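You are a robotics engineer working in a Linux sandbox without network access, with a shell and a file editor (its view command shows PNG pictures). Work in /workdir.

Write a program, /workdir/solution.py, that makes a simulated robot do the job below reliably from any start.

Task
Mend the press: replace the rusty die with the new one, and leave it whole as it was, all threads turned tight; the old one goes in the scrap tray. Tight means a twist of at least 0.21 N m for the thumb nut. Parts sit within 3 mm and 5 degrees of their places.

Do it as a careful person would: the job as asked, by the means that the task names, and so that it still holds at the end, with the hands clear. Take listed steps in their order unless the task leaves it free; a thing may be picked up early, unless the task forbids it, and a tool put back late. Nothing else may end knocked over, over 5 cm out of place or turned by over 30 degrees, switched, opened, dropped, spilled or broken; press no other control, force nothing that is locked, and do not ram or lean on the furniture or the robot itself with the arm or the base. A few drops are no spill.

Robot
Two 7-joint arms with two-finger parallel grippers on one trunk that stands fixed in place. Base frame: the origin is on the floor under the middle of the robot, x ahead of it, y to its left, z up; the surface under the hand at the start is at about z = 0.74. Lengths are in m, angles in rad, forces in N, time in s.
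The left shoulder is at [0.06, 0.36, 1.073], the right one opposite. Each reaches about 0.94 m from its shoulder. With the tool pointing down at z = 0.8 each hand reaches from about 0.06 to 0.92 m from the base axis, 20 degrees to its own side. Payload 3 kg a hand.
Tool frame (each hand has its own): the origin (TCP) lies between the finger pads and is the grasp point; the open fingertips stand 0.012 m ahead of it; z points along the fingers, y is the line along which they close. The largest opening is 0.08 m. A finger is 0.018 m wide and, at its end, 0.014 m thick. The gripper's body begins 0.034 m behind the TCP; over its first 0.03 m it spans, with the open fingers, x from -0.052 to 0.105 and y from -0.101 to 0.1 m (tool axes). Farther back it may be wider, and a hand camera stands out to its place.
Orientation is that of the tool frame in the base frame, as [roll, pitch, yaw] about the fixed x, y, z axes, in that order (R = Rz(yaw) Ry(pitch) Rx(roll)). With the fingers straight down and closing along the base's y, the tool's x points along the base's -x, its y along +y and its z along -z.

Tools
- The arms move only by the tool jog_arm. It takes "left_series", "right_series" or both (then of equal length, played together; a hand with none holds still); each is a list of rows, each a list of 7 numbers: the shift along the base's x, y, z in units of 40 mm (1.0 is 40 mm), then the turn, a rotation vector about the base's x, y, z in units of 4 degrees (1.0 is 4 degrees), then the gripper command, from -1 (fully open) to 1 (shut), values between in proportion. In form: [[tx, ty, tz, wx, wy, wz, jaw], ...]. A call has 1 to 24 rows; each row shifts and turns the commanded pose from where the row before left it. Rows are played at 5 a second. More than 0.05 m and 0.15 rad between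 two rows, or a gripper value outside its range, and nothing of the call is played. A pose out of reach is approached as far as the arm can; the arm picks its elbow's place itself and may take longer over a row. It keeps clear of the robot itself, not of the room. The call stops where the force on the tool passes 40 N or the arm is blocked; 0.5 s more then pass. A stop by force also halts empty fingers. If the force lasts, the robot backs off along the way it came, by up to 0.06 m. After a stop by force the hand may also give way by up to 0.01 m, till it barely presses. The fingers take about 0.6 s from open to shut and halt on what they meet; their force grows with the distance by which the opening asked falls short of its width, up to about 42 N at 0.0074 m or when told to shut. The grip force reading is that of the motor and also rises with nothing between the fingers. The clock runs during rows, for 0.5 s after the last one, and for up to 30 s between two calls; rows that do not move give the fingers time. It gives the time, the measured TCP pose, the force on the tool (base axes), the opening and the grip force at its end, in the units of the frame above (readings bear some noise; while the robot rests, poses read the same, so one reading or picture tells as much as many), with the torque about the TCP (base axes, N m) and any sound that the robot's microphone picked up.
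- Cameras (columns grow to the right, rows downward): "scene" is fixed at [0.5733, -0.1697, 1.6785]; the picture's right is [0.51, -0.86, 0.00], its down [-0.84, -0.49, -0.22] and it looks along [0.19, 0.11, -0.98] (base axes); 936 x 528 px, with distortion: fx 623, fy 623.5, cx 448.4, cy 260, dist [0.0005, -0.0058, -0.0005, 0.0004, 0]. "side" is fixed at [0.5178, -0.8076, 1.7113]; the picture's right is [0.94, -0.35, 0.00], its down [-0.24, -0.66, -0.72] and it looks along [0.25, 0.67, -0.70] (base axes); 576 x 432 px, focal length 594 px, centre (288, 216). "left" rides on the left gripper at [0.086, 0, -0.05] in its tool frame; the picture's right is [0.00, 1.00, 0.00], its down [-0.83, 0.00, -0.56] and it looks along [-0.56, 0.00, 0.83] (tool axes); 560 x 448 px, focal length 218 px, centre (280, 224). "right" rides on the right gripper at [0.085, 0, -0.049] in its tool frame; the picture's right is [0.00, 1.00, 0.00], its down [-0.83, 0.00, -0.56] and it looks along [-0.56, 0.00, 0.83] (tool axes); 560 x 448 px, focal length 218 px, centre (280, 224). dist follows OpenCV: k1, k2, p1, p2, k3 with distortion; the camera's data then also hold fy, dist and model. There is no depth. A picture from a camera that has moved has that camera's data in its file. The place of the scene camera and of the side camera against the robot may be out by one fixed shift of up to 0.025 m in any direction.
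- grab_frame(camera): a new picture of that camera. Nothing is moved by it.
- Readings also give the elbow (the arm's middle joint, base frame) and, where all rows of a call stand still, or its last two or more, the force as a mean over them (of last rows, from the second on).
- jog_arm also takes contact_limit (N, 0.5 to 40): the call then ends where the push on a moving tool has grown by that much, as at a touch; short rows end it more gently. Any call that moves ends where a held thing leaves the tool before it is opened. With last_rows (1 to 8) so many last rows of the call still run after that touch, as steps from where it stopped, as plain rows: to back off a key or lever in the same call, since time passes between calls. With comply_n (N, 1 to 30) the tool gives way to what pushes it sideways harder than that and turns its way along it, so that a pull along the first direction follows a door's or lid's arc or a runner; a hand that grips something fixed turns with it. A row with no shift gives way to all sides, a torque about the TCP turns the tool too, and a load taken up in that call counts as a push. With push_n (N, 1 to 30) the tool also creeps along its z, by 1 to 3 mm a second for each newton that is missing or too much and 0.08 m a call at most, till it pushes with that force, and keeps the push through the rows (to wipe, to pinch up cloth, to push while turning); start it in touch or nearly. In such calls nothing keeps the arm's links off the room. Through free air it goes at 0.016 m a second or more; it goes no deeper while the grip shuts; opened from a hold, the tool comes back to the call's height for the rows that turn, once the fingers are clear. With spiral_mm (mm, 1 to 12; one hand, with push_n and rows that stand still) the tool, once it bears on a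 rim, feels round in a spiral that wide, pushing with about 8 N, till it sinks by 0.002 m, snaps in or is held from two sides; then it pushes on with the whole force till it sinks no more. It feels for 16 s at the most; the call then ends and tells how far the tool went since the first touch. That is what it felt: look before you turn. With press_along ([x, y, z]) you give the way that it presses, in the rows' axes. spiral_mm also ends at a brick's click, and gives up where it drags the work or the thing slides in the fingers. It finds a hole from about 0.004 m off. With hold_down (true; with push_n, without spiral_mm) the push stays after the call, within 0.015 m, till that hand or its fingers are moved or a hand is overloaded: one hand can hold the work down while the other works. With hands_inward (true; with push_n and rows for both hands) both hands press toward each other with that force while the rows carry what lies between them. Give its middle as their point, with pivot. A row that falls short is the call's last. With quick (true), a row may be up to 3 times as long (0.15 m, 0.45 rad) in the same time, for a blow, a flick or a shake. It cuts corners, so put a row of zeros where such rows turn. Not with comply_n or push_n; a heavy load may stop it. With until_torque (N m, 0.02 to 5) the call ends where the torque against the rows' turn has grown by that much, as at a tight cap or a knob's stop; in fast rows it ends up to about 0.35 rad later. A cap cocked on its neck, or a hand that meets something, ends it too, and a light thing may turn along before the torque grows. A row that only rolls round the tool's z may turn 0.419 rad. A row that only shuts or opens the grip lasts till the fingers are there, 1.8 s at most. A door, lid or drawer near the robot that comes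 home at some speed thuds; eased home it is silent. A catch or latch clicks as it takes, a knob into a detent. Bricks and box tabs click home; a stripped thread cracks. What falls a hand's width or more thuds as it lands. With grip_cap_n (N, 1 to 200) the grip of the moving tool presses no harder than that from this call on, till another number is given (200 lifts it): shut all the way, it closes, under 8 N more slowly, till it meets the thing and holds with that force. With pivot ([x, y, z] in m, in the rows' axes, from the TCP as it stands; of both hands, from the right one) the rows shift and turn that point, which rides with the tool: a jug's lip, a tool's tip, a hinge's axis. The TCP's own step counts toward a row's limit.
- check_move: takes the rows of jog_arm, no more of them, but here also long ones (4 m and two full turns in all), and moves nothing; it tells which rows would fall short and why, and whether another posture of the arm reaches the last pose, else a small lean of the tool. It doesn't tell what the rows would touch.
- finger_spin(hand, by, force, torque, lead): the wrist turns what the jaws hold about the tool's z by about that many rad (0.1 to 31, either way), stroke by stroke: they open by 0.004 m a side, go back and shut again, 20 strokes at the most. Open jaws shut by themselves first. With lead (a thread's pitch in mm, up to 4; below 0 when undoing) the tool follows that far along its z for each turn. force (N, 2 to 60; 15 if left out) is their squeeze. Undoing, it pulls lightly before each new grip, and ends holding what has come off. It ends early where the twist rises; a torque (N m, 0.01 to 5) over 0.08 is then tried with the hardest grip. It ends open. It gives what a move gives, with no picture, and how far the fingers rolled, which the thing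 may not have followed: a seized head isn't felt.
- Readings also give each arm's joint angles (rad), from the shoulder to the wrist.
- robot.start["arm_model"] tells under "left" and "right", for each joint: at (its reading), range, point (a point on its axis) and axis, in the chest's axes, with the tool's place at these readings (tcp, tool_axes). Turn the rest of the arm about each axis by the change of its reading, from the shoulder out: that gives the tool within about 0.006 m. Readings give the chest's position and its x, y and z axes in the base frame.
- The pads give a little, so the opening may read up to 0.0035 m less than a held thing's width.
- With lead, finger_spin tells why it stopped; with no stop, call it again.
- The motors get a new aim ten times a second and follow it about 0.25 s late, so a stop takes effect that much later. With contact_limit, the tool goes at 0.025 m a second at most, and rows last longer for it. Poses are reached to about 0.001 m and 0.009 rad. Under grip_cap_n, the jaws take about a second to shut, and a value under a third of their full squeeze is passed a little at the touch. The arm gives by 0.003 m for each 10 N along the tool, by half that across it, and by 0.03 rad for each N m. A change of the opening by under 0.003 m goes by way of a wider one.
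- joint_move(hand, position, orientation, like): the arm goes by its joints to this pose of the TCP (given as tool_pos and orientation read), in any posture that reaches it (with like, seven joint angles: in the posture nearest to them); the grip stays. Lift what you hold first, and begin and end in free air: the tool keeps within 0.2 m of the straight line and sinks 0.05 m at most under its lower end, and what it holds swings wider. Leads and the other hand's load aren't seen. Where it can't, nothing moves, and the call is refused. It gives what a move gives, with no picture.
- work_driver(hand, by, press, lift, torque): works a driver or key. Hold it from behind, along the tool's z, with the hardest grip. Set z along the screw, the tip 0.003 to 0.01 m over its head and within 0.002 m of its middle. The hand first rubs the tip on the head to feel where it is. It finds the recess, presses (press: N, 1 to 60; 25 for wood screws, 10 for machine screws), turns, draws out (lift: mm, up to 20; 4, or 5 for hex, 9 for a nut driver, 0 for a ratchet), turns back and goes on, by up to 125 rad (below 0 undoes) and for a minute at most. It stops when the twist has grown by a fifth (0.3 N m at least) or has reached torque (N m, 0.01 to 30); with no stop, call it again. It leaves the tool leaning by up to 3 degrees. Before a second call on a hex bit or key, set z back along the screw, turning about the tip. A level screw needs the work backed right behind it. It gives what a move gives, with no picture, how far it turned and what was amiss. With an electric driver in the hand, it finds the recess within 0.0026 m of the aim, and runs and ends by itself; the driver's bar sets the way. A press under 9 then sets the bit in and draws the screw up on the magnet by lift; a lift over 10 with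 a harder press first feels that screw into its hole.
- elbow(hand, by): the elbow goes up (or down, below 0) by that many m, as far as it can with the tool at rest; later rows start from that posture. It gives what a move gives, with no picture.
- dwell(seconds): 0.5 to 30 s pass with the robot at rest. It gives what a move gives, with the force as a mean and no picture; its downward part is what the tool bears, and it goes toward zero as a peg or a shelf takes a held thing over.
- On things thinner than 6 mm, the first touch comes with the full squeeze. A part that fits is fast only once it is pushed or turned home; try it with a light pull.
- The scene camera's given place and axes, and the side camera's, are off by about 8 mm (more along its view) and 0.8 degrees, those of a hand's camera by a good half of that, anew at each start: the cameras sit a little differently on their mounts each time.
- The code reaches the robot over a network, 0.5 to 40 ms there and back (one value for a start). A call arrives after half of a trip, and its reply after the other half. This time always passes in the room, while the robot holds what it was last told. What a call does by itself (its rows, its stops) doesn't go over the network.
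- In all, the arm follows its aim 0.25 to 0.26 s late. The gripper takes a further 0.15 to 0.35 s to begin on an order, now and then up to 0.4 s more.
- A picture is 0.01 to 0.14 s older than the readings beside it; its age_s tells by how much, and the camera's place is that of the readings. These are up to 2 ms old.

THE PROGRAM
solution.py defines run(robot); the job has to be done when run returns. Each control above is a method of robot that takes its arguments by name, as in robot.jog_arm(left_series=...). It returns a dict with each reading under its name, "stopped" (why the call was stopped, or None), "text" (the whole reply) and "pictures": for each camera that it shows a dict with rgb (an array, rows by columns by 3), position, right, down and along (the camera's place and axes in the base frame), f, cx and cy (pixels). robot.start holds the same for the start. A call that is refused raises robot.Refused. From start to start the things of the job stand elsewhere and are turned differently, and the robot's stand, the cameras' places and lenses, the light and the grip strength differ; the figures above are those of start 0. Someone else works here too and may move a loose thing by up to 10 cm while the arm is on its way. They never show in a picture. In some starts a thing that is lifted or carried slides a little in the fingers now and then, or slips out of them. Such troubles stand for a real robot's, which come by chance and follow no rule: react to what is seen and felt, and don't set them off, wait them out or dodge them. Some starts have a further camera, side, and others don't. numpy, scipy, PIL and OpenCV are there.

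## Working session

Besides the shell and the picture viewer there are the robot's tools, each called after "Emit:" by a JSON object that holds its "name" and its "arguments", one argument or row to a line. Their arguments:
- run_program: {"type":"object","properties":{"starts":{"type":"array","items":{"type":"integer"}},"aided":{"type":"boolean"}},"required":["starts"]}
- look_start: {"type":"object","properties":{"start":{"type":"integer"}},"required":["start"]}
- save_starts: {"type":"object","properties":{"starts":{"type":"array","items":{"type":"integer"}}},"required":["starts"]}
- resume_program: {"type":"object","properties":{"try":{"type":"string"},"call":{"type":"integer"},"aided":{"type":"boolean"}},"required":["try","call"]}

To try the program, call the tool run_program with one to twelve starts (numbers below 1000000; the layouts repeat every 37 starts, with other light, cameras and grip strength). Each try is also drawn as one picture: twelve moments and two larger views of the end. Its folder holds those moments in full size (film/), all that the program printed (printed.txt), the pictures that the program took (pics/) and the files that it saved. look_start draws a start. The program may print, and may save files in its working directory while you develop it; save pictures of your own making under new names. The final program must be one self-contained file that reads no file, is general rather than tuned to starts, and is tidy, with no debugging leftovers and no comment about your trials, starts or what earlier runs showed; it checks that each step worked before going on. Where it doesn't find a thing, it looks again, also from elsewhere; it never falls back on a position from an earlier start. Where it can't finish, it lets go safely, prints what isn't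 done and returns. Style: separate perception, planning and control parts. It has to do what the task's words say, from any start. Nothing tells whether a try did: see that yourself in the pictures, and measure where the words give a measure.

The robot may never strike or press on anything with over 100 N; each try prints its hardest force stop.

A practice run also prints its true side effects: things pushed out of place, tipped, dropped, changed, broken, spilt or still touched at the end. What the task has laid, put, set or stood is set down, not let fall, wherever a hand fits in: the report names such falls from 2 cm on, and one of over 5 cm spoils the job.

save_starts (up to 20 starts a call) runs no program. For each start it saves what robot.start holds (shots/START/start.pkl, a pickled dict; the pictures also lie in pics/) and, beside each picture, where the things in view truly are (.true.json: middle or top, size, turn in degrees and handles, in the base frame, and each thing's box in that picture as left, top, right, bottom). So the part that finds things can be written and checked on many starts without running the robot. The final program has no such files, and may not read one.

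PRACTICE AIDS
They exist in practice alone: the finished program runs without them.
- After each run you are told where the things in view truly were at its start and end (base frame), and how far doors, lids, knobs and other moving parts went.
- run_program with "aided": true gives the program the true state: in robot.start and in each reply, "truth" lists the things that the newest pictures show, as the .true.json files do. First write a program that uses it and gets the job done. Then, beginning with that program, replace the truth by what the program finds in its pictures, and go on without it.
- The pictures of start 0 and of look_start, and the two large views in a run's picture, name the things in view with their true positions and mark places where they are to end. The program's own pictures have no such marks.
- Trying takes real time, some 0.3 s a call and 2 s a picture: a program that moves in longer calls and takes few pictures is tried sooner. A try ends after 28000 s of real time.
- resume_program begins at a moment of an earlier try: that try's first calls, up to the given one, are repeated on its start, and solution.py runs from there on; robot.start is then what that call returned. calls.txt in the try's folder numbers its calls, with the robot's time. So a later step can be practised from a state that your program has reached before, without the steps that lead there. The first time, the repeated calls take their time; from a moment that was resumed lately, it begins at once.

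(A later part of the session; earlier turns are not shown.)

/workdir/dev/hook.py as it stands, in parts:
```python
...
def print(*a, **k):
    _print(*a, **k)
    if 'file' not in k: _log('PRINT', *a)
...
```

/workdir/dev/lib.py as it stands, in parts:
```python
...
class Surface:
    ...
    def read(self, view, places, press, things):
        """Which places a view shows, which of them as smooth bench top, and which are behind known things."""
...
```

```bash
cd /workdir && sed -n 225,300p src/a_geometry.py && python3 - <<'E'
import glob,re,numpy as np
rows=[]
for r in sorted(glob.glob('runs/0[2-5]*_start*')):
    try: L=open(r+'/log.txt').read().split('\n'); M=open(r+'/moves.txt').read().split('\n')
    except: continue
    py=None
    for i,l in enumerate(L):
        m=re.search(r'calibrate n \d+ press \[ *([\d.]+) +([-\d.]+)',l)
        if m: py=float(m[2])
        m=re.match(r'\[(\d+) .*the (left|right) thumb nut slipped',l)
        if not m or py is None: continue
        n=int(m[1]); stress=any('STRESS' in x for x in L[max(0,i-3):i])
        stage=[x for x in L[:i] if '=====' in x][-1].split()[3]
        mv=[x for x in M if x.startswith('[%d '%n) or x.startswith('[%d '%(n-1))]
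        pos=[re.findall(r'\[([-\d.e]+), ([-\d.e]+), ([-\d.e]+)\]',x) for x in mv]
        p=np.array([x for x in pos if x][-1][0],float) if any(pos) else None
        found=None
        for x in L[i:]:
            if '=====' in x: break
            mm=re.search(r'recognise \w+ thumb nut \[.*?\] ([\d.]+)/[\d.]+ \[ *([-\d.]+) +([-\d.]+) +([-\d.]+) *\] yaw \S+ tilt (\S+)',x)
            if mm and float(mm[1])>0.45: found=np.array(mm.groups()[1:4],float); tilt=float(mm[5]); break
        if not stress:
            print(r[5:],stage,m[2],'tool rel',None if p is None else ((p-[0.768,py,0.74])*1000).round(), 'ends',None if found is None else (((found-[0.768,py,0.74])*1000).round(),round(tilt),'dist %.0f'%(1000*np.linalg.norm((found-p)[:2]))))
E
```

```text
# ------------------------------------------------------------------- the shapes of the job's things
# The press, the tray and the block have their origin on the bench under their middle, the loose
# parts have it in their middle. All are long along their own y.

POST_Y = 0.058
THREAD_PITCH = 0.00125
NUT_WIDTH = 0.03


def nut_solids(y, z):
    """The knurled wheel of a thumb nut, and the collar on which it stands."""
    return [Cylinder(0, y, 0.0148, (z - 0.003, z + 0.007)), Cylinder(0, y, 0.009, (z - 0.007, z - 0.003))]


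def bridge_solids(z):
    """The bridge's plate, the ram with its cap, the punch and the two bushes."""
    return [Box(about(0.021), about(0.076), (z - 0.011, z + 0.001)), Cylinder(0, 0, 0.0134, (z + 0.001, z + 0.0276)),
            Cylinder(0, 0, 0.006, (z + 0.03, z + 0.033)), Box(about(0.0035), about(0.015), (z - 0.029, z - 0.011)),
            *(Cylinder(0, y, 0.013, (z - 0.033, z - 0.011)) for y in about(POST_Y))]


def frame_solids(outer, inner, z):
    """Four plain walls between an outer and an inner rectangle, each given by its half sizes."""
    return [wall for side in (-1, 1) for wall in (
        Box((side * inner[0], side * outer[0]), about(outer[1]), z, plain=True),
        Box(about(outer[0]), (side * inner[1], side * outer[1]), z, plain=True))]


def press_shape(assembled):
    """The fixed part of the press, alone or with its bridge, nuts and die in place."""
    solids = [Box(about(0.05), about(0.1), (0, 0.012)), *frame_solids((0.026, 0.036), (0.015, 0.022), (0.012, 0.0215))]
    marks = [rectangle((-0.045, -0.033), about(0.0355), 0.012), Box(about(0.026), about(0.036), (0.012, 0.0215)).lines]
    for y in about(POST_Y):
        solids += [Cylinder(0, y, 0.013, (0.012, 0.034)), Cylinder(0, y, 0.006, (0.034, 0.064)),
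                   Cylinder(0, y, 0.004, (0.064, 0.0845)), *nut_solids(y, 0.075) * assembled]
    if assembled:
        return Shape(solids + [Box(about(0.013), about(0.02), (0.0215, 0.039)), *bridge_solids(0.067)], marks)
    return Shape(solids, marks + [rectangle(about(0.0135), about(0.0205), 0.02)])


def die_shape():
    """A block with a chamfered groove along its top."""
    jaws = [Box((side * 0.004, side * 0.013), about(0.02), (0.0045, 0.0135), plain=True) for side in (-1, 1)]
    profile = [(0.004, 0.0045), (0.004, 0.011), (0.0065, 0.0135), (0.013, 0.0135), (0.013, 0.0045)]
    marks = []
    for side in (-1, 1):
        marks += [segment((side * x, -0.02, z), (side * x, 0.02, z)) for x, z in profile[:-1]]
        marks += [segment((side * a[0], y, a[1]), (side * b[0], y, b[1]))
                  for a, b in zip(profile, profile[1:]) for y in about(0.02)]
    return Shape([Box(about(0.013), about(0.02), (-0.0135, 0.0045)), *jaws], marks)


def tray_shape():
    floor = Box(about(0.055), about(0.08), (0, 0.004), plain=True)
    return Shape([floor, *frame_solids((0.055, 0.08), (0.052, 0.077), (0, 0.032))],
                 [rectangle(about(0.055), about(0.08), z) for z in (0, 0.032)],
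                 [Box(about(0.0518), about(0.0768), (0.004, 0.032)).lines])


@functools.cache
def hand_shape(opening):
    """The gripper with its camera and wrist, in the tool frame, at an opening given in whole mm."""
    gap = opening / 2000
    fingers = [Box(about(half), (side * gap, side * (gap + thick)), z, plain=True) for side in (-1, 1)
               for half, thick, z in ((0.009, 0.0145, (0, 0.012)), (0.009, 0.018, (-0.012, 0)),
                                      (0.0105, 0.027, (-0.034, -0.012)))]
    return Shape(fingers + [Box(x, y, z, plain=True) for x, y, z in (
        (about(0.021), about(0.102), (-0.05, -0.034)), (about(0.032), about(0.102), (-0.11, -0.05)),
        ((-0.054, -0.028), about(0.018), (-0.092, -0.045)), (about(0.055), about(0.055), (-0.25, -0.11)),
        ((0.03, 0.08), about(0.016), (-0.11, -0.07)), ((0.074, 0.119), about(0.017), (-0.092, -0.048)))])


BARE_PRESS, WHOLE_PRESS = press_shape(False), press_shape(True)
DIE, TRAY = die_shape(), tray_shape()
BRIDGE = Shape(bridge_solids(0), [circle(0, y, z, 0.0065) for y in about(POST_Y) for z in (0.001, -0.033)])
NUT = Shape(nut_solids(0, 0), [circle(0, 0, z, 0.0042) for z in about(0.007)],
020_start26 take_off right tool rel [ -94. -196.   74.] ends (array([ -55., -175.,    6.]), 0, 'dist 44')
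020_start31 take_off right tool rel [-132. -254.   26.] ends (array([-131., -255.,    9.]), 0, 'dist 1')
020_start5 take_off right tool rel [ -1. -57. 117.] ends (array([126.,  55.,  12.]), 43, 'dist 169')
025_start27 fasten left tool rel [-59. 169.  45.] ends (array([-58., 168.,   7.]), 0, 'dist 2')
026_start17 take_off left tool rel [-145. -586.  249.] ends (array([ 0., 58., 84.]), 0, 'dist 660')
026_start36 take_off right tool rel [-148. -685.  250.] ends (array([  0., -58.,  83.]), 0, 'dist 644')
026_start36 fasten right tool rel [ -79. -161.   26.] ends (array([ -35., -179.,    7.]), 180, 'dist 48')
026_start36 fasten right tool rel [-148. -686.  250.] ends (array([ -67., -172.,    7.]), 180, 'dist 520')
026_start36 fasten right tool rel [-146. -684.  250.] ends (array([ -55., -163.,    7.]), 180, 'dist 528')
026_start36 fasten right tool rel [-147. -684.  251.] ends (array([  38., -153.,    7.]), 0, 'dist 563')
026_start36 fasten right tool rel [  37. -153.   46.] ends (array([  35., -152.,    7.]), 0, 'dist 3')
026_start63 fasten right tool rel [-147. -583.  249.] ends (array([-107.,  216.,    7.]), 0, 'dist 800')
026_start65 fasten right tool rel [  19. -143.   45.] ends (array([  16., -145.,    7.]), 0, 'dist 3')
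029_start75 fasten left tool rel [-63. 166.  44.] ends (array([-74., 164.,   7.]), 0, 'dist 11')
032_start86 take_off left tool rel [-152. -586.  251.] ends (array([-4., 29., 75.]), 180, 'dist 632')
032_start86 take_off left tool rel [ -2.  33. 112.] ends (array([-62., 165.,  15.]), 90, 'dist 144')
034_start114 fasten right tool rel [ -16. -106.  103.] ends (array([ -37., -176.,    7.]), 0, 'dist 73')
034_start117 take_off right tool rel [ -70. -167.   45.] ends (array([ -65., -161.,    7.]), 0, 'dist 7')
034_start120 take_off right tool rel [ -52. -167.   49.] ends (array([ -30., -119.,    7.]), 0, 'dist 53')
034_start120 fasten left tool rel [-22. 141.  45.] ends (array([-21., 142.,   7.]), 180, 'dist 2')
034_start122 take_off left tool rel [-145. -687.  249.] ends (array([ 47., 140.,   6.]), 0, 'dist 850')
034_start122 fasten right tool rel [-147. -685.  251.] ends (array([-88.,  64.,  14.]), 90, 'dist 751')
035_start142 take_off right tool rel [ -68. -175.   48.] ends (array([ -61., -166.,    7.]), 0, 'dist 12')
035_start143 fasten right tool rel [ -46. -255.   47.] ends (array([ -49., -255.,    7.]), 0, 'dist 3')
035_start144 fasten right tool rel [  1. -58. 119.] ends (array([ -32., -107.,   14.]), 59, 'dist 59')
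035_start149 fasten right tool rel [ -15. -124.   92.] ends (array([ -41., -221.,    7.]), 0, 'dist 101')
036_start157 take_off left tool rel [-150. -635.  251.] ends (array([-0., 58., 83.]), 0, 'dist 709')
036_start159 fasten left tool rel [-150. -688.  250.] ends (array([-34., 244.,   7.]), 180, 'dist 940')
036_start162 fasten left tool rel [-148. -584.  251.] ends (array([-139.,  325.,   15.]), 90, 'dist 908')
040_start153 take_off right tool rel [ -72. -165.   49.] ends (array([ -43., -125.,    7.]), 0, 'dist 49')
040_start171 fasten right tool rel [ -2. -59. 129.] ends (array([ -40., -130.,    7.]), 180, 'dist 80')
045_start188 take_off right tool rel [ -36. -201.   75.] ends (array([-43., -58.,  19.]), 180, 'dist 143')
045_start190 take_off left tool rel [ -0.  58. 117.] ends (array([ 0., 58., 82.]), 0, 'dist 1')
045_start197 take_off left tool rel [-148. -583.  249.] ends (array([ 0., 58., 82.]), 0, 'dist 658')
052_start222 fasten right tool rel [ -3. -63. 114.] ends (array([ -44., -124.,    6.]), 0, 'dist 73')
052_start232 take_off left tool rel [  2.  60. 121.] ends (array([-0., 58., 81.]), 0, 'dist 2')
052_start234 take_off left tool rel [-147. -583.  251.] ends (array([-48., 144.,   6.]), 0, 'dist 733')
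053_start267 take_off left tool rel [-145. -585.  250.] ends (array([-41., 132.,   7.]), 0, 'dist 725')
053_start268 take_off left tool rel [-147. -631.  250.] ends (array([-48., 143.,   7.]), 0, 'dist 780')
```

Emit:
{"name": "run_program", "arguments": {
  "starts": [1122,1123,1124,1125,1126,1127,1128,1129,1130,1131,1132,1133]
}}

```text
start 1122: the program ran to its end; ended at 646 s after 362 calls; force stops 0; side effects: none; picture: runs/055_start1122/film.png
truly, at the start (base frame, m): new die middle [0.699, -0.224, 0.753], turned 46.0 degrees; punch bridge middle [0.768, -0.015, 0.807], turned -90.0 degrees; thumb nut middle [0.768, 0.043, 0.815], turned -90.0 degrees; thumb nut middle [0.768, -0.073, 0.815], turned -90.0 degrees; rusty die middle [0.768, -0.015, 0.765], turned -90.0 degrees; former scrap top [0.828, 0.255, 0.744], turned -90.0 degrees; kitting block middle [0.818, -0.265, 0.749], turned -90.0 degrees; scrap tray middle [0.828, 0.255, 0.756], turned -90.0 degrees
truly, at the end (base frame, m): new die middle [0.768, -0.016, 0.765], turned 90.0 degrees; punch bridge middle [0.768, -0.015, 0.807], turned -90.0 degrees; thumb nut middle [0.768, 0.043, 0.815], turned -34.0 degrees; thumb nut middle [0.768, -0.073, 0.815], turned -123.0 degrees; rusty die middle [0.825, 0.253, 0.757], turned -90.0 degrees; former scrap top [0.828, 0.255, 0.744], turned -90.0 degrees
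Done: the new die is in, both nuts are tight, and the rusty die is in the scrap tray.

start 1123: the program ran to its end; ended at 669 s after 363 calls; force stops 0; side effects: none; picture: runs/055_start1123/film.png
truly, at the start (base frame, m): new die middle [0.859, -0.068, 0.753], turned -164.0 degrees; punch bridge middle [0.768, 0.035, 0.807], turned -90.0 degrees; thumb nut middle [0.768, 0.093, 0.815], turned -90.0 degrees; thumb nut middle [0.768, -0.023, 0.815], turned -90.0 degrees; rusty die middle [0.768, 0.035, 0.765], turned -90.0 degrees; former scrap top [0.828, 0.305, 0.744], turned -90.0 degrees; kitting block middle [0.818, -0.215, 0.749], turned -90.0 degrees; scrap tray middle [0.828, 0.305, 0.756], turned -90.0 degrees
truly, at the end (base frame, m): new die middle [0.768, 0.035, 0.765], turned -90.0 degrees; punch bridge middle [0.768, 0.035, 0.807], turned -90.0 degrees; thumb nut middle [0.768, 0.093, 0.815], turned -138.0 degrees; thumb nut middle [0.768, -0.023, 0.815], turned -146.0 degrees; rusty die middle [0.826, 0.305, 0.757], turned -90.0 degrees; former scrap top [0.828, 0.305, 0.744], turned -90.0 degrees; scrap tray middle [0.828, 0.305, 0.756], turned -90.0 degrees
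Done: the new die is in, both nuts are tight, and the rusty die is in the scrap tray.

start 1124: the program ran to its end; ended at 708 s after 396 calls; force stops 0; side effects: none; picture: runs/055_start1124/film.png
truly, at the start (base frame, m): new die middle [0.829, -0.144, 0.753], turned -166.0 degrees; punch bridge middle [0.768, -0.015, 0.807], turned -90.0 degrees; thumb nut middle [0.768, 0.043, 0.815], turned -90.0 degrees; thumb nut middle [0.768, -0.073, 0.815], turned -90.0 degrees; rusty die middle [0.768, -0.015, 0.765], turned -90.0 degrees; former scrap top [0.828, 0.255, 0.744], turned -90.0 degrees; kitting block middle [0.818, -0.265, 0.749], turned -90.0 degrees; scrap tray middle [0.828, 0.255, 0.756], turned -90.0 degrees
truly, at the end (base frame, m): new die middle [0.768, -0.015, 0.765], turned -90.0 degrees; punch bridge middle [0.768, -0.015, 0.807], turned -90.0 degrees; thumb nut middle [0.768, 0.043, 0.815], turned 117.0 degrees; thumb nut middle [0.768, -0.073, 0.815], turned -124.0 degrees; rusty die middle [0.829, 0.257, 0.757], turned -90.0 degrees; former scrap top [0.828, 0.255, 0.744], turned -90.0 degrees
Done: the new die is in, both nuts are tight, and the rusty die is in the scrap tray.

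start 1125: the program ran to its end; ended at 705 s after 392 calls; force stops 0; side effects: none; picture: runs/055_start1125/film.png
truly, at the start (base frame, m): new die middle [0.883, -0.303, 0.753], turned -46.0 degrees; punch bridge middle [0.768, -0.015, 0.807], turned -90.0 degrees; thumb nut middle [0.768, 0.043, 0.815], turned -90.0 degrees; thumb nut middle [0.768, -0.073, 0.815], turned -90.0 degrees; rusty die middle [0.768, -0.015, 0.765], turned -90.0 degrees; former scrap top [0.828, 0.255, 0.744], turned -90.0 degrees; kitting block middle [0.818, -0.265, 0.749], turned -90.0 degrees; scrap tray middle [0.828, 0.255, 0.756], turned -90.0 degrees
truly, at the end (base frame, m): punch bridge middle [0.768, -0.015, 0.807], turned -90.0 degrees; thumb nut middle [0.768, 0.043, 0.815], turned -94.0 degrees; thumb nut middle [0.768, -0.073, 0.815], turned -50.0 degrees; rusty die middle [0.825, 0.254, 0.757], turned -90.0 degrees; former scrap top [0.828, 0.255, 0.744], turned -90.0 degrees
Trouble: the right thumb nut slipped out of the fingers.
Done: the new die is in, both nuts are tight, and the rusty die is in the scrap tray.

start 1126: the program ran to its end; ended at 640 s after 348 calls; force stops 0; side effects: none; picture: runs/055_start1126/film.png
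truly, at the start (base frame, m): new die middle [0.773, -0.344, 0.753], turned -4.0 degrees; punch bridge middle [0.768, -0.015, 0.807], turned -90.0 degrees; thumb nut middle [0.768, 0.043, 0.815], turned -90.0 degrees; thumb nut middle [0.768, -0.073, 0.815], turned -90.0 degrees; rusty die middle [0.768, -0.015, 0.765], turned -90.0 degrees; former scrap top [0.828, 0.255, 0.744], turned -90.0 degrees; kitting block middle [0.818, -0.265, 0.749], turned -90.0 degrees
truly, at the end (base frame, m): new die middle [0.768, -0.015, 0.765], turned 90.0 degrees; punch bridge middle [0.768, -0.015, 0.807], turned -90.0 degrees; thumb nut middle [0.768, 0.043, 0.815], turned -93.0 degrees; thumb nut middle [0.768, -0.073, 0.815], turned -60.0 degrees; rusty die middle [0.827, 0.256, 0.757], turned -90.0 degrees; former scrap top [0.828, 0.255, 0.744], turned -90.0 degrees
Done: the new die is in, both nuts are tight, and the rusty die is in the scrap tray.

start 1127: the program ran to its end; ended at 634 s after 351 calls; force stops 0; side effects: none; picture: runs/055_start1127/film.png
truly, at the start (base frame, m): new die middle [0.685, 0.025, 0.753], turned 45.0 degrees; punch bridge middle [0.768, -0.015, 0.807], turned -90.0 degrees; thumb nut middle [0.768, 0.043, 0.815], turned -90.0 degrees; thumb nut middle [0.768, -0.073, 0.815], turned -90.0 degrees; rusty die middle [0.768, -0.015, 0.765], turned -90.0 degrees; former scrap top [0.828, 0.255, 0.744], turned -90.0 degrees; kitting block middle [0.818, -0.265, 0.749], turned -90.0 degrees; scrap tray middle [0.828, 0.255, 0.756], turned -90.0 degrees
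truly, at the end (base frame, m): punch bridge middle [0.768, -0.016, 0.807], turned -90.0 degrees; thumb nut middle [0.768, 0.043, 0.815], turned -41.0 degrees; thumb nut middle [0.768, -0.073, 0.815], turned -121.0 degrees; rusty die middle [0.827, 0.254, 0.757], turned -50.0 degrees; former scrap top [0.828, 0.255, 0.744], turned -90.0 degrees
Done: the new die is in, both nuts are tight, and the rusty die is in the scrap tray.

start 1128: the program ran to its end; ended at 701 s after 385 calls; force stops 0; side effects: none; picture: runs/055_start1128/film.png
truly, at the start (base frame, m): new die middle [0.727, -0.187, 0.753], turned -5.0 degrees; punch bridge middle [0.768, -0.015, 0.807], turned -90.0 degrees; thumb nut middle [0.768, 0.043, 0.815], turned -90.0 degrees; thumb nut middle [0.768, -0.073, 0.815], turned -90.0 degrees; rusty die middle [0.768, -0.015, 0.765], turned -90.0 degrees; former scrap top [0.828, 0.255, 0.744], turned -90.0 degrees; kitting block middle [0.791, -0.239, 0.749], turned -77.0 degrees; scrap tray middle [0.828, 0.255, 0.756], turned -90.0 degrees
truly, at the end (base frame, m): new die middle [0.768, -0.015, 0.765], turned 90.0 degrees; punch bridge middle [0.768, -0.016, 0.807], turned -90.0 degrees; thumb nut middle [0.768, 0.043, 0.815], turned -123.0 degrees; thumb nut middle [0.768, -0.073, 0.815], turned 0.0 degrees; rusty die middle [0.829, 0.255, 0.757], turned -90.0 degrees; former scrap top [0.828, 0.255, 0.744], turned -90.0 degrees
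Trouble: the new die slipped out of the fingers.
Done: the new die is in, both nuts are tight, and the rusty die is in the scrap tray.

start 1129: the program ran to its end; ended at 682 s after 376 calls; force stops 0; side effects: none; picture: runs/055_start1129/film.png
truly, at the start (base frame, m): new die middle [0.699, -0.208, 0.753], turned -165.0 degrees; punch bridge middle [0.768, -0.015, 0.807], turned -90.0 degrees; thumb nut middle [0.768, 0.043, 0.815], turned -90.0 degrees; thumb nut middle [0.768, -0.073, 0.815], turned -90.0 degrees; rusty die middle [0.768, -0.015, 0.765], turned -90.0 degrees; former scrap top [0.828, 0.255, 0.744], turned -90.0 degrees; kitting block middle [0.818, -0.265, 0.749], turned -90.0 degrees; scrap tray middle [0.828, 0.255, 0.756], turned -90.0 degrees
truly, at the end (base frame, m): punch bridge middle [0.768, -0.016, 0.807], turned -90.0 degrees; thumb nut middle [0.768, 0.043, 0.815], turned -51.0 degrees; thumb nut middle [0.768, -0.073, 0.815], turned -14.0 degrees; rusty die middle [0.829, 0.254, 0.757], turned -90.0 degrees; former scrap top [0.828, 0.255, 0.744], turned -90.0 degrees
Trouble: the left thumb nut is not where it was.
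Done: the new die is in, both nuts are tight, and the rusty die is in the scrap tray.

start 1130: the program ran to its end; ended at 660 s after 361 calls; force stops 0; side effects: none; picture: runs/055_start1130/film.png
truly, at the start (base frame, m): new die middle [0.725, -0.204, 0.753], turned -14.0 degrees; punch bridge middle [0.768, -0.015, 0.807], turned -90.0 degrees; thumb nut middle [0.768, 0.043, 0.815], turned -90.0 degrees; thumb nut middle [0.768, -0.073, 0.815], turned -90.0 degrees; rusty die middle [0.768, -0.015, 0.765], turned -90.0 degrees; former scrap top [0.828, 0.255, 0.744], turned -90.0 degrees; kitting block middle [0.818, -0.265, 0.749], turned -90.0 degrees
truly, at the end (base frame, m): new die middle [0.768, -0.015, 0.765], turned 90.0 degrees; punch bridge middle [0.768, -0.015, 0.807], turned -90.0 degrees; thumb nut middle [0.768, 0.043, 0.815], turned -92.0 degrees; thumb nut middle [0.768, -0.073, 0.815], turned -3.0 degrees; rusty die middle [0.829, 0.255, 0.757], turned -90.0 degrees; former scrap top [0.828, 0.255, 0.744], turned -90.0 degrees
Done: the new die is in, both nuts are tight, and the rusty die is in the scrap tray.

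start 1131: the program ran to its end; ended at 648 s after 362 calls; force stops 0; side effects: none; picture: runs/055_start1131/film.png
truly, at the start (base frame, m): new die middle [0.691, -0.169, 0.753], turned 145.0 degrees; punch bridge middle [0.768, -0.115, 0.807], turned -90.0 degrees; thumb nut middle [0.768, -0.057, 0.815], turned -90.0 degrees; thumb nut middle [0.768, -0.173, 0.815], turned -90.0 degrees; rusty die middle [0.768, -0.115, 0.765], turned -90.0 degrees; former scrap top [0.828, 0.155, 0.744], turned -90.0 degrees; kitting block middle [0.818, -0.365, 0.749], turned -90.0 degrees; scrap tray middle [0.828, 0.155, 0.756], turned -90.0 degrees
truly, at the end (base frame, m): new die middle [0.768, -0.116, 0.765], turned 90.0 degrees; punch bridge middle [0.768, -0.115, 0.807], turned -90.0 degrees; thumb nut middle [0.768, -0.057, 0.815], turned -139.0 degrees; thumb nut middle [0.768, -0.173, 0.815], turned -130.0 degrees; rusty die middle [0.829, 0.155, 0.757], turned -90.0 degrees; former scrap top [0.828, 0.155, 0.744], turned -90.0 degrees; kitting block middle [0.818, -0.365, 0.749], turned -90.0 degrees
Done: the new die is in, both nuts are tight, and the rusty die is in the scrap tray.

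start 1132: the program ran to its end; ended at 676 s after 376 calls; force stops 1, the hardest at 40 N; side effects: none; picture: runs/055_start1132/film.png
truly, at the start (base frame, m): new die middle [0.9, -0.315, 0.753], turned -160.0 degrees; punch bridge middle [0.768, -0.015, 0.807], turned -90.0 degrees; thumb nut middle [0.768, 0.043, 0.815], turned -90.0 degrees; thumb nut middle [0.768, -0.073, 0.815], turned -90.0 degrees; rusty die middle [0.768, -0.015, 0.765], turned -90.0 degrees; former scrap top [0.828, 0.255, 0.744], turned -90.0 degrees; scrap tray middle [0.828, 0.255, 0.756], turned -90.0 degrees
truly, at the end (base frame, m): punch bridge middle [0.768, -0.015, 0.807], turned -90.0 degrees; thumb nut middle [0.768, 0.043, 0.815], turned -50.0 degrees; thumb nut middle [0.768, -0.073, 0.815], turned -119.0 degrees; rusty die middle [0.829, 0.255, 0.757], turned -90.0 degrees; former scrap top [0.828, 0.255, 0.744], turned -90.0 degrees
Trouble: the right arm was stopped on its way.
Trouble: the right thumb nut slipped out of the fingers.
Done: the new die is in, both nuts are tight, and the rusty die is in the scrap tray.

start 1133: the program ran to its end; ended at 635 s after 341 calls; force stops 0; side effects: none; picture: runs/055_start1133/film.png
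truly, at the start (base frame, m): new die middle [0.753, -0.173, 0.753], turned -145.0 degrees; punch bridge middle [0.768, -0.015, 0.807], turned -90.0 degrees; thumb nut middle [0.768, 0.043, 0.815], turned -90.0 degrees; thumb nut middle [0.768, -0.073, 0.815], turned -90.0 degrees; rusty die middle [0.768, -0.015, 0.765], turned -90.0 degrees; former scrap top [0.828, 0.255, 0.744], turned -90.0 degrees; kitting block middle [0.818, -0.265, 0.749], turned -90.0 degrees; scrap tray middle [0.828, 0.255, 0.756], turned -90.0 degrees
truly, at the end (base frame, m): new die middle [0.768, -0.015, 0.765], turned -90.0 degrees; punch bridge middle [0.768, -0.015, 0.807], turned -90.0 degrees; thumb nut middle [0.768, 0.043, 0.815], turned -35.0 degrees; thumb nut middle [0.768, -0.073, 0.815], turned -18.0 degrees; rusty die middle [0.828, 0.255, 0.757], turned -90.0 degrees; former scrap top [0.828, 0.255, 0.744], turned -90.0 degrees
Done: the new die is in, both nuts are tight, and the rusty die is in the scrap tray.
```

```bash
cd /workdir && cat runs/055_start1132/printed.txt; grep -n -v 'jog_arm$\|grab_frame$' runs/055_start1132/calls.txt; ls runs/055_start1132/film; ls runs/055_start1132/pics | grep png | tr '\n' ' '; cat dev/mont.py
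```

```text
Trouble: the right arm was stopped on its way.
Trouble: the right thumb nut slipped out of the fingers.
Done: the new die is in, both nuts are tight, and the rusty die is in the scrap tray.
56:56 138.0 s dwell
58:58 140.9 s dwell
00_0s.png
01_24s.png
02_48s.png
03_106s.png
04_135s.png
05_180s.png
06_227s.png
07_281s.png
08_352s.png
09_460s.png
10_569s.png
11_676s.png
000_left.png 000_right.png 000_scene.png 000_side.png 003_left.png 007_right.png 010_scene.png 011_side.png 014_left.png 016_left.png 019_left.png 021_left.png 026_right.png 028_right.png 031_right.png 033_right.png 079_right.png 081_right.png 104_right.png 169_left.png 183_right.png 197_right.png 204_left.png 211_left.png 212_left.png 217_left.png 220_right.png 223_right.png 225_right.png 231_right.png 238_right.png 246_right.png 254_right.png 256_right.png 265_right.png 273_right.png 275_right.png 283_right.png 347_right.png 350_left.png 357_left.png 419_left.png import sys,glob
from PIL import Image, ImageDraw
run,a,b=sys.argv[1],int(sys.argv[2]),int(sys.argv[3])
fs=[f for f in sorted(glob.glob(f'runs/{run}/pics/*.png')) if a<=int(f.split('/')[-1][:3])<=b][:48]
W,H,N=200,180,8
im=Image.new('RGB',(W*N,H*((len(fs)+N-1)//N)))
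for i,f in enumerate(fs):
    p=Image.open(f).convert('RGB'); w,h=p.size
    p=p.crop((w//2-120,h//2-70,w//2+120,h//2+146)).resize((W,H)); ImageDraw.Draw(p).text((3,3),f.split('/')[-1],fill=(255,255,0))
    im.paste(p,(W*(i%N),H*(i//N)))
im.save(sys.argv[4])
```

View /workdir/runs/055_start1132/film.png

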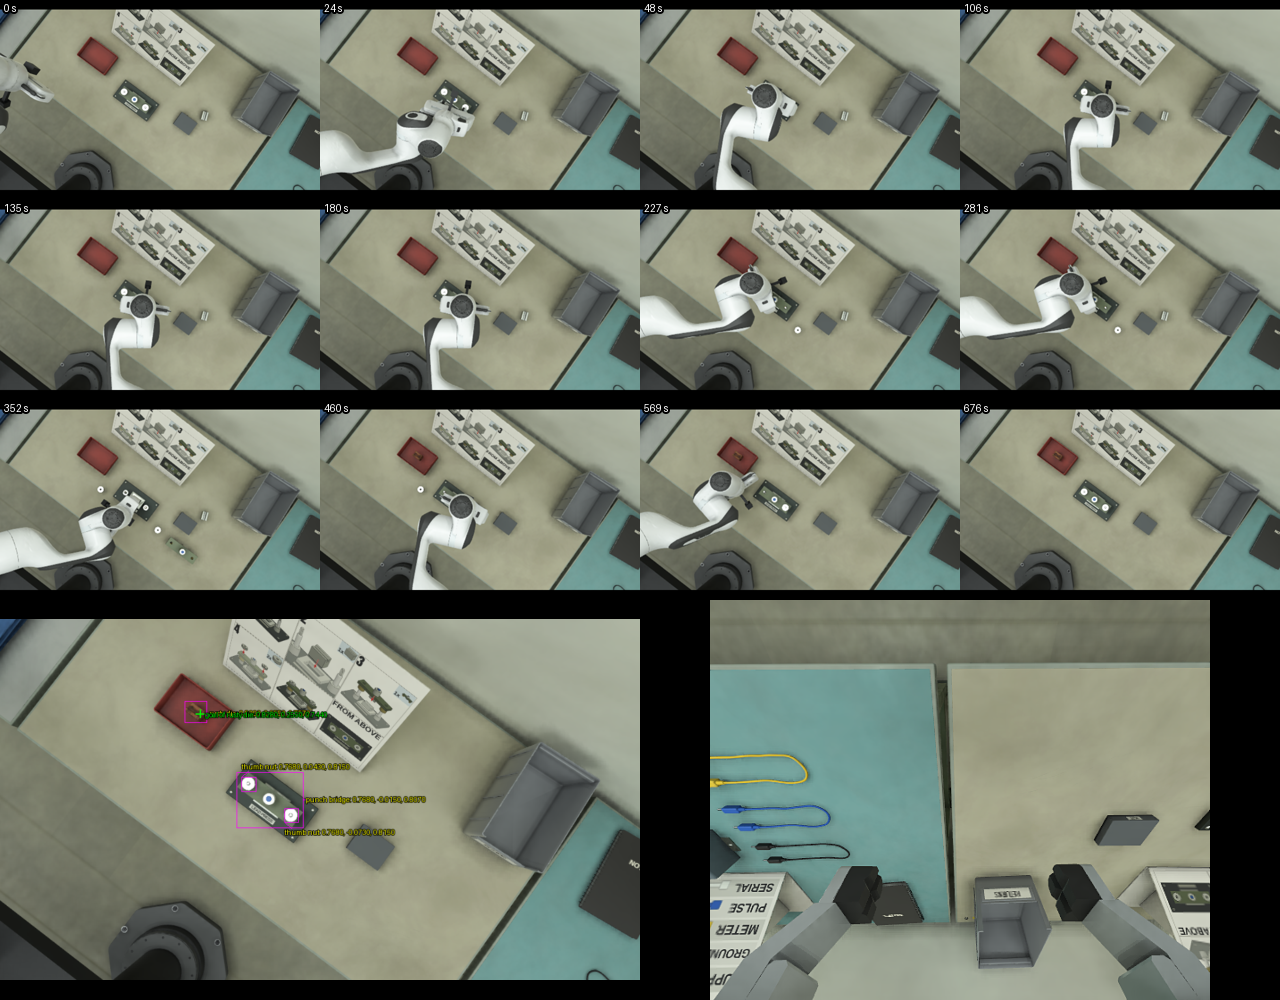

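```bash
cd /workdir && sed -n 26,80p runs/055_start1132/calls.txt | tr '\n' ';'; echo; grep -h "jog_arm" runs/053_start259/moves.txt | sed -n 17,62p | cut -c1-200
cat > solution.py <<'E'
def run(robot):
    s=robot.start
    print({k:s[k] for k in s if k.startswith('right_') and 'joint' not in k and 'elbow' not in k}, s.get('stopped'))
    jaw=1
    for dz in (0.005,-0.005):
        r=robot.jog_arm(right_series=[[0,0,dz/0.04,0,0,0,jaw]])
        print(dz, r['right_tool_pos'], r['right_ft_force'], r['right_opening'], r['stopped'])
E
```

```text
26 50.1 s grab_frame;27 79.5 s jog_arm;28 80.2 s jog_arm;29 82.4 s jog_arm;30 84.0 s jog_arm;31 86.9 s jog_arm;32 88.5 s jog_arm;33 91.4 s jog_arm;34 92.2 s jog_arm;35 93.7 s jog_arm;36 96.7 s jog_arm;37 98.1 s jog_arm;38 101.1 s jog_arm;39 102.6 s jog_arm;40 105.6 s jog_arm;41 107.2 s jog_arm;42 110.3 s jog_arm;43 111.9 s jog_arm;44 114.9 s jog_arm;45 116.4 s jog_arm;46 119.3 s jog_arm;47 120.7 s jog_arm;48 123.7 s jog_arm;49 125.1 s jog_arm;50 128.1 s jog_arm;51 130.2 s jog_arm;52 133.1 s jog_arm;53 133.9 s jog_arm;54 135.1 s jog_arm;55 136.5 s jog_arm;56 138.0 s dwell;57 139.4 s jog_arm;58 140.9 s dwell;59 142.8 s jog_arm;60 144.4 s jog_arm;61 146.3 s jog_arm;62 146.4 s grab_frame;63 149.6 s jog_arm;64 149.7 s grab_frame;65 157.8 s jog_arm;66 159.5 s jog_arm;67 160.3 s jog_arm;68 161.0 s jog_arm;69 163.2 s jog_arm;70 163.9 s jog_arm;71 165.7 s jog_arm;72 168.6 s jog_arm;73 169.4 s jog_arm;74 170.1 s jog_arm;75 171.7 s jog_arm;76 174.6 s jog_arm;77 175.4 s jog_arm;78 176.9 s jog_arm;79 179.9 s jog_arm;80 180.6 s jog_arm;
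[29 84.0] jog_arm r 1  [0.7684, -0.1729, 0.8514] [-0.4, -0.5, -0.2] [0.0, -0.01, -0.03] 0.0411 0.1 q 0.4 0.8 -0.2 1.4 0.2 0.9 1.5 
[30 84.7] jog_arm r 1  [0.7669, -0.172, 0.8519] [-0.6, -0.4, 0.4] [-0.01, 0.01, 0.02] 0.0411 0.1 q 0.4 0.8 -0.2 1.4 0.2 0.9 1.5 
[31 86.6] jog_arm r 7 {'contact_limit': 5} [0.7674, -0.1729, 0.8251] [0.5, 0.2, 0.3] [0.01, -0.01, -0.01] 0.0411 0.1 q 0.4 0.9 -0.2 1.4 0.2 0.9 1.5 
[32 87.3] jog_arm r 1  [0.7672, -0.1729, 0.8241] [-0.4, 0.1, 0.6] [0.0, 0.03, 0.01] 0.0411 0.0 q 0.4 0.9 -0.2 1.4 0.2 0.9 1.5 
[33 88.4] jog_arm r 1 {'grip_cap_n': 32} [0.7681, -0.1729, 0.8241] [3.1, 0.2, 0.9] [-0.03, 0.07, 0.03] 0.029 35.4 q 0.4 0.9 -0.2 1.4 0.2 0.9 1.5 
[34 91.3] jog_arm r 12 {'quick': True} [0.7674, -0.1731, 0.8251] [-1.2, -2.4, 0.5] [0.01, 0.01, 0.04] 0.0285 35.2 q -0.2 1.0 0.6 1.4 -0.6 1.0 -2.9 
[35 92.4] jog_arm r 1  [0.7674, -0.173, 0.8251] [0.2, 0.1, 0.1] [0.03, 0.02, -0.01] 0.0405 0.0 q -0.2 1.0 0.6 1.4 -0.6 1.0 -2.9 
[36 95.3] jog_arm r 12  [0.7677, -0.1732, 0.8244] [-0.2, -0.5, 0.6] [-0.04, -0.02, 0.03] 0.0405 0.1 q 0.4 0.9 -0.2 1.4 0.2 0.9 1.5 
[37 96.8] jog_arm r 1 {'grip_cap_n': 20} [0.7682, -0.173, 0.8244] [0.2, -0.1, -0.2] [0.01, -0.03, 0.01] 0.0295 20.6 q 0.4 0.9 -0.2 1.4 0.2 0.9 1.5 
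[38 99.8] jog_arm r 12 {'quick': True} [0.7682, -0.1731, 0.8256] [0.2, -3.0, -1.6] [-0.14, -0.07, 0.04] 0.0293 20.8 q -0.2 1.0 0.6 1.4 -0.6 1.0 -2.9 
[39 100.9] jog_arm r 1  [0.7684, -0.172, 0.8267] [0.4, -0.5, 1.3] [0.03, -0.01, 0.01] 0.0414 0.1 q -0.2 1.0 0.6 1.4 -0.6 1.0 -2.9 
[40 103.8] jog_arm r 12  [0.7674, -0.1719, 0.8261] [0.5, 0.7, 0.3] [-0.01, -0.01, -0.01] 0.0414 0.0 q 0.4 0.9 -0.2 1.4 0.2 0.9 1.5 
[41 105.3] jog_arm r 1 {'grip_cap_n': 20} [0.7679, -0.1723, 0.8264] [0.2, -0.5, 0.7] [0.03, -0.05, -0.02] 0.0293 16.8 q 0.4 0.9 -0.2 1.4 0.2 0.9 1.5 
[42 108.2] jog_arm r 12 {'quick': True} [0.7686, -0.1729, 0.8274] [5.0, -0.6, -3.6] [0.02, -0.08, 0.01] 0.029 20.8 q -0.2 1.0 0.6 1.4 -0.6 1.0 -2.9 
[43 109.7] jog_arm r 1  [0.7686, -0.1728, 0.8275] [-0.2, -0.5, 1.2] [0.0, 0.01, -0.01] 0.041 0.1 q -0.2 1.0 0.6 1.4 -0.6 1.0 -2.9 
[44 112.7] jog_arm r 12  [0.7688, -0.1724, 0.8265] [-0.3, -0.1, 0.0] [-0.04, 0.01, 0.02] 0.041 0.0 q 0.5 0.9 -0.3 1.4 0.2 0.9 1.6 
[45 113.4] jog_arm r 1  [0.7667, -0.1729, 0.8275] [0.5, 0.2, -0.9] [0.0, -0.01, -0.01] 0.041 0.1 q 0.4 0.9 -0.2 1.4 0.3 0.9 1.5 
[46 115.1] jog_arm r 1 {'grip_cap_n': 20} [0.7681, -0.1728, 0.8278] [3.2, 0.8, 1.1] [-0.02, -0.05, 0.0] 0.0288 20.0 q 0.4 0.9 -0.2 1.4 0.2 0.9 1.5 
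[47 118.0] jog_arm r 12 {'quick': True} [0.768, -0.1731, 0.8289] [8.5, 2.2, -0.1] [-0.04, -0.01, -0.01] 0.0288 21.1 q -0.2 1.0 0.6 1.4 -0.6 1.0 -2.9 
[48 119.5] jog_arm r 1  [0.7679, -0.173, 0.8288] [-0.2, 0.1, -0.3] [-0.02, 0.01, 0.01] 0.0408 0.1 q -0.2 1.0 0.6 1.4 -0.6 1.0 -2.9 
[49 122.4] jog_arm r 12  [0.7665, -0.1732, 0.8284] [-0.4, -0.7, -0.4] [0.04, -0.01, 0.04] 0.0408 0.1 q 0.5 0.9 -0.3 1.4 0.3 0.9 1.5 
[50 123.1] jog_arm r 1  [0.7672, -0.1723, 0.8276] [0.1, 0.6, -1.1] [0.01, 0.02, 0.02] 0.0408 0.1 q 0.4 0.9 -0.2 1.4 0.2 0.9 1.5 
[51 124.7] jog_arm r 1 {'grip_cap_n': 20} [0.7679, -0.172, 0.828] [4.3, 1.1, -0.2] [0.0, 0.04, -0.03] 0.0293 17.3 q 0.4 0.9 -0.2 1.4 0.2 0.9 1.5 
[52 127.6] jog_arm r 12 {'quick': True} [0.7684, -0.1732, 0.8289] [1.8, -1.8, -3.0] [-0.06, -0.06, -0.01] 0.0291 20.2 q -0.2 1.0 0.6 1.4 -0.6 1.0 -3.0 
[53 128.7] jog_arm r 1  [0.7683, -0.1717, 0.8302] [-0.5, -0.1, 0.5] [0.04, 0.0, 0.03] 0.0413 0.0 q -0.2 1.0 0.6 1.4 -0.6 1.0 -2.9 
[54 131.6] jog_arm r 12  [0.7677, -0.1721, 0.8303] [-0.6, -0.5, -0.6] [-0.02, -0.02, 0.06] 0.0413 0.2 q 0.5 0.9 -0.3 1.4 0.2 0.9 1.5 
[55 132.3] jog_arm r 1  [0.7676, -0.1724, 0.8283] [0.0, 0.3, -0.8] [-0.02, -0.03, 0.01] 0.0413 0.1 q 0.4 0.9 -0.3 1.4 0.2 0.9 1.5 
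[56 133.8] jog_arm r 1 {'grip_cap_n': 20} [0.768, -0.1724, 0.8283] [-0.6, 1.7, 0.1] [0.0, -0.03, -0.03] 0.0295 18.0 q 0.4 0.9 -0.3 1.4 0.2 0.9 1.5 
[57 136.7] jog_arm r 12 {'quick': True} [0.7686, -0.1729, 0.8293] [3.4, -0.9, -2.4] [0.02, -0.11, -0.01] 0.0295 17.2 q -0.2 1.0 0.6 1.4 -0.6 1.0 -2.9 
[58 137.4] jog_arm r 1  [0.7682, -0.1728, 0.8305] [5.3, 0.7, -9.8] [0.03, -0.05, -0.02] 0.0295 17.9 q -0.2 1.0 0.6 1.4 -0.6 1.0 -2.9 
[59 138.7] jog_arm r 1  [0.7681, -0.1727, 0.8306] [3.3, -2.4, 0.4] [0.04, 0.02, 0.02] 0.0294 20.3 q -0.2 1.0 0.6 1.4 -0.6 1.0 -2.9 
[60 140.1] jog_arm r 1  [0.7668, -0.1726, 0.8296] [0.7, 0.5, -0.8] [0.02, -0.01, 0.03] 0.0415 0.0 q -0.2 1.0 0.6 1.4 -0.6 1.0 -2.9 
[61 143.0] jog_arm r 12  [0.7668, -0.1718, 0.83] [-0.1, 0.7, 0.2] [0.02, 0.0, 0.01] 0.0415 0.0 q 0.5 0.9 -0.3 1.4 0.3 0.9 1.5 
[62 144.5] jog_arm r 1 {'grip_cap_n': 20} [0.7679, -0.1717, 0.83] [5.0, 0.9, -0.2] [0.01, 0.01, 0.0] 0.0288 16.8 q 0.5 0.9 -0.3 1.4 0.2 0.9 1.5 
[63 147.4] jog_arm r 12 {'quick': True} [0.769, -0.1726, 0.8309] [5.5, -1.3, -1.3] [0.0, 0.0, 0.04] 0.0288 17.0 q -0.2 1.0 0.6 1.4 -0.6 1.0 -2.9 
[64 148.1] jog_arm r 1  [0.769, -0.1726, 0.831] [12.3, 0.8, -11.9] [-0.01, -0.15, 0.03] 0.0288 17.3 q -0.2 1.0 0.6 1.4 -0.6 1.0 -2.9 
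[65 148.8] jog_arm r 1  [0.769, -0.1726, 0.8309] [8.1, -0.3, -0.1] [-0.02, 0.03, 0.01] 0.0288 17.1 q -0.2 1.0 0.6 1.4 -0.6 1.0 -2.9 
[66 150.4] jog_arm r 1  [0.769, -0.1725, 0.831] [0.3, 0.4, -0.2] [-0.01, 0.01, -0.02] 0.0407 0.1 q -0.2 1.0 0.6 1.4 -0.6 1.0 -3.0 
[67 153.3] jog_arm r 12  [0.7677, -0.1727, 0.8305] [-0.1, 0.6, 0.2] [0.04, -0.01, -0.01] 0.0407 0.1 q 0.5 0.9 -0.3 1.4 0.3 0.9 1.6 
[68 154.0] jog_arm r 1  [0.7676, -0.1722, 0.8318] [-0.5, -0.4, -0.5] [0.0, -0.03, 0.0] 0.0407 0.2 q 0.4 0.9 -0.3 1.4 0.2 0.9 1.5 
[69 155.7] jog_arm r 1 {'grip_cap_n': 20} [0.7678, -0.1722, 0.8315] [4.1, 1.5, -0.6] [0.0, 0.02, 0.02] 0.0292 17.4 q 0.4 0.9 -0.3 1.4 0.2 0.9 1.5 
[70 158.6] jog_arm r 12 {'quick': True} [0.7681, -0.1726, 0.8323] [2.2, 0.0, 1.0] [0.0, 0.01, 0.0] 0.0291 20.4 q -0.2 1.0 0.6 1.4 -0.6 1.0 -3.0 
[71 159.3] jog_arm r 1  [0.7677, -0.1726, 0.8366] [3.6, -0.7, -1.0] [-0.02, -0.02, 0.02] 0.0291 20.8 q -0.2 1.0 0.6 1.4 -0.6 1.0 -3.0 
[72 160.5] jog_arm r 1 {'grip_cap_n': 40} [0.7678, -0.1726, 0.8366] [3.5, -1.5, -0.5] [-0.01, -0.07, -0.01] 0.029 34.6 q -0.2 1.0 0.6 1.4 -0.6 1.0 -3.0 
[73 161.8] jog_arm r 4  [0.7663, -0.1722, 0.8572] [-0.2, -0.5, 0.1] [0.01, -0.02, -0.01] 0.029 34.7 q -0.2 0.9 0.6 1.4 -0.6 1.0 -3.0 
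[74 164.1] jog_arm r 8  [0.6979, -0.2796, 0.7862] [0.9, 0.1, 0.1] [0.01, -0.04, 0.03] 0.029 33.8 q -0.4 0.8 0.5 1.8 -0.6 0.7 -2.7 
```

Emit:
{"name": "resume_program", "arguments": {
  "try": "055_start1132",
  "call": 53
}}

```text
start 1132: the program ran to its end; ended at 136 s after 2 calls; force stops 0; side effects: none; picture: runs/056_start1132/film.png
truly, at the start (base frame, m): new die middle [0.9, -0.315, 0.753], turned -160.0 degrees; punch bridge middle [0.768, -0.015, 0.807], turned -90.0 degrees; thumb nut middle [0.768, 0.043, 0.815], turned -90.0 degrees; thumb nut middle [0.768, -0.073, 0.815], turned -90.0 degrees; rusty die middle [0.768, -0.015, 0.765], turned -90.0 degrees; former scrap top [0.828, 0.255, 0.744], turned -90.0 degrees; scrap tray middle [0.828, 0.255, 0.756], turned -90.0 degrees
truly, at the end (base frame, m): new die middle [0.9, -0.315, 0.753], turned -160.0 degrees; punch bridge middle [0.768, -0.015, 0.807], turned -90.0 degrees; thumb nut middle [0.768, 0.043, 0.815], turned -90.0 degrees; thumb nut middle [0.768, -0.073, 0.821], turned 133.0 degrees; rusty die middle [0.768, -0.015, 0.765], turned -90.0 degrees; former scrap top [0.828, 0.255, 0.744], turned -90.0 degrees; kitting block middle [0.818, -0.265, 0.749], turned -90.0 degrees; press leaflet middle [1.049, 0.064, 0.873], turned -92.0 degrees; scrap tray middle [0.828, 0.255, 0.756], turned -90.0 degrees
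{'right_tool_pos': [0.7676, -0.0734, 0.8314], 'right_orientation': [-3.142, -0.004, 0.482], 'right_ft_force': [4.5, -0.3, -10.2], 'right_ft_torque': [-0.01, -0.03, 0.06], 'right_opening': 0.0299, 'right_finger_force': 19.7} None
0.005 [0.7675, -0.0736, 0.8368] [-1.6, -2.9, -9.5] 0.0292 None
-0.005 [0.7687, -0.0723, 0.8443] [-0.3, -0.1, -1.4] 0.0145 stopped in row 1 (right hand): the held thing left the tool; the commanded pose is now the measured one
```

```bash
cd /workdir && python3 - <<'E'
import glob,re,numpy as np
out=[]
for r in sorted(glob.glob('runs/0[345]*_start*')):
    try: M=open(r+'/moves.txt').read().split('\n')
    except: continue
    def parse(x):
        v=re.findall(r'\[([-\d.e]+), ([-\d.e]+), ([-\d.e]+)\]',x)
        tail=re.search(r'\] ([\d.]+) ([-\d.]+) q ',x)
        return np.array(v[0],float),np.array(v[1],float),float(tail[1]),float(tail[2])
    for i in range(1,len(M)-2):
        if "'quick': True" in M[i-1] and re.search(r'jog_arm [lr] 1  \[',M[i]):
            a,b=parse(M[i-1]),parse(M[i])
            if b[2]<0.032 and b[3]>8:
                nxt='free' if "'grip_cap_n': 40" in M[i+1] else 'held' 
                out.append(('on' if 'until' in M[i-1] else 'off',nxt,(b[0][2]-a[0][2])*1000,b[1][2],b[0][2],r[5:],M[i].split()[0]))
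for mode in ('off','on'):
  for k in ('held','free'):
    o=[x for x in out if x[0]==mode and x[1]==k]
    if not o: continue
    a=np.array([x[2:5] for x in o]); q=[0,0.5,2,10,50,90,98,99.5,100]
    print(mode,k,len(o)); print('  rise',np.percentile(a[:,0],q).round(1)); print('  fz  ',np.percentile(a[:,1],q).round(1)); print('  z   ',np.percentile(a[:,2],q).round(4))
print(sorted([x for x in out if x[1]=='free'],key=lambda x:x[2])[:8])
print(sorted([x for x in out if x[1]=='free'],key=lambda x:x[3])[:8])
print(sorted([x for x in out if x[1]=='held'],key=lambda x:-x[3])[:8])
E
```

```text
off held 447
  rise [0.  0.  0.  0.  0.  0.4 1.1 1.4 1.5]
  fz   [-13.3 -12.6 -11.8 -10.3  -8.3  -6.2  -4.9  -4.   -0.9]
  z    [0.8271 0.8279 0.8281 0.8288 0.8302 0.8315 0.8321 0.8325 0.8328]
off free 225
  rise [1.9 1.9 2.3 3.2 4.3 5.1 5.5 6.1 6.6]
  fz   [-11.8  -8.5  -4.5  -2.9  -1.3  -0.3  -0.1   0.6   0.7]
  z    [0.8315 0.8327 0.8336 0.8347 0.836  0.8374 0.8379 0.838  0.8388]
on held 203
  rise [0.  0.  0.  0.  0.  0.1 0.3 0.7 0.7]
  fz   [-10.3 -10.2  -9.7  -8.7  -7.   -4.6  -3.4  -2.1  -2.1]
  z    [0.827  0.827  0.8278 0.8284 0.8297 0.8308 0.8315 0.8316 0.8316]
[('off', 'free', np.float64(1.9000000000000128), np.float64(-2.2), np.float64(0.8355), '034_start117', '[124'), ('off', 'free', np.float64(1.9000000000000128), np.float64(-5.9), np.float64(0.835), '042_start181', '[120'), ('off', 'free', np.float64(2.0999999999999908), np.float64(-11.8), np.float64(0.8315), '045_start197', '[123'), ('off', 'free', np.float64(2.1999999999999797), np.float64(-2.2), np.float64(0.8327), '052_start222', '[119'), ('off', 'free', np.float64(2.2999999999999687), np.float64(-3.1), np.float64(0.836), '042_start185', '[69'), ('off', 'free', np.float64(2.2999999999999687), np.float64(-4.3), np.float64(0.8365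), '045_start197', '[76'), ('off', 'free', np.float64(2.3999999999999577), np.float64(-2.4), np.float64(0.8349), '042_start182', '[131'), ('off', 'free', np.float64(2.4999999999999467), np.float64(-4.9), np.float64(0.836), '032_start92', '[65')]
[('off', 'free', np.float64(2.0999999999999908), np.float64(-11.8), np.float64(0.8315), '045_start197', '[123'), ('off', 'free', np.float64(3.2000000000000917), np.float64(-8.9), np.float64(0.8333), '052_start232', '[110'), ('off', 'free', np.float64(1.9000000000000128), np.float64(-5.9), np.float64(0.835), '042_start181', '[120'), ('off', 'free', np.float64(2.4999999999999467), np.float64(-4.9), np.float64(0.836), '032_start92', '[65'), ('off', 'free', np.float64(2.9000000000000137), np.float64(-4.6), np.float64(0.8353), '053_start264', '[70'), ('off', 'free', np.float64(2.2999999999999687), np.float64(-4.3), np.float64(0.8365), '045_start197', '[76'), ('off', 'free', np.float64(2.6000000000000467), np.float64(-3.8), np.float64(0.8357), '034_start111', '[71'), ('off', 'free', np.float64(3.7000000000000366), np.float64(-3.7), np.float64(0.8353), '040_start167', '[74')]
[('off', 'held', np.float64(0.0), np.float64(-0.9), np.float64(0.8295), '035_start150', '[60'), ('on', 'held', np.float64(0.0), np.float64(-2.1), np.float64(0.8316), '035_start142', '[266'), ('on', 'held', np.float64(0.09999999999998899), np.float64(-2.1), np.float64(0.8304), '042_start176', '[396'), ('on', 'held', np.float64(0.0), np.float64(-2.5), np.float64(0.8291), '042_start176', '[482'), ('on', 'held', np.float64(0.0), np.float64(-2.7), np.float64(0.8299), '036_start156', '[270'), ('on', 'held', np.float64(0.0), np.float64(-3.4), np.float64(0.8293), '032_start88', '[353'), ('on', 'held', np.float64(0.0), np.float64(-3.6), np.float64(0.8284), '034_start130', '[404'),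 ('on', 'held', np.float64(0.0), np.float64(-3.6), np.float64(0.8312), '035_start144', '[382')]
```

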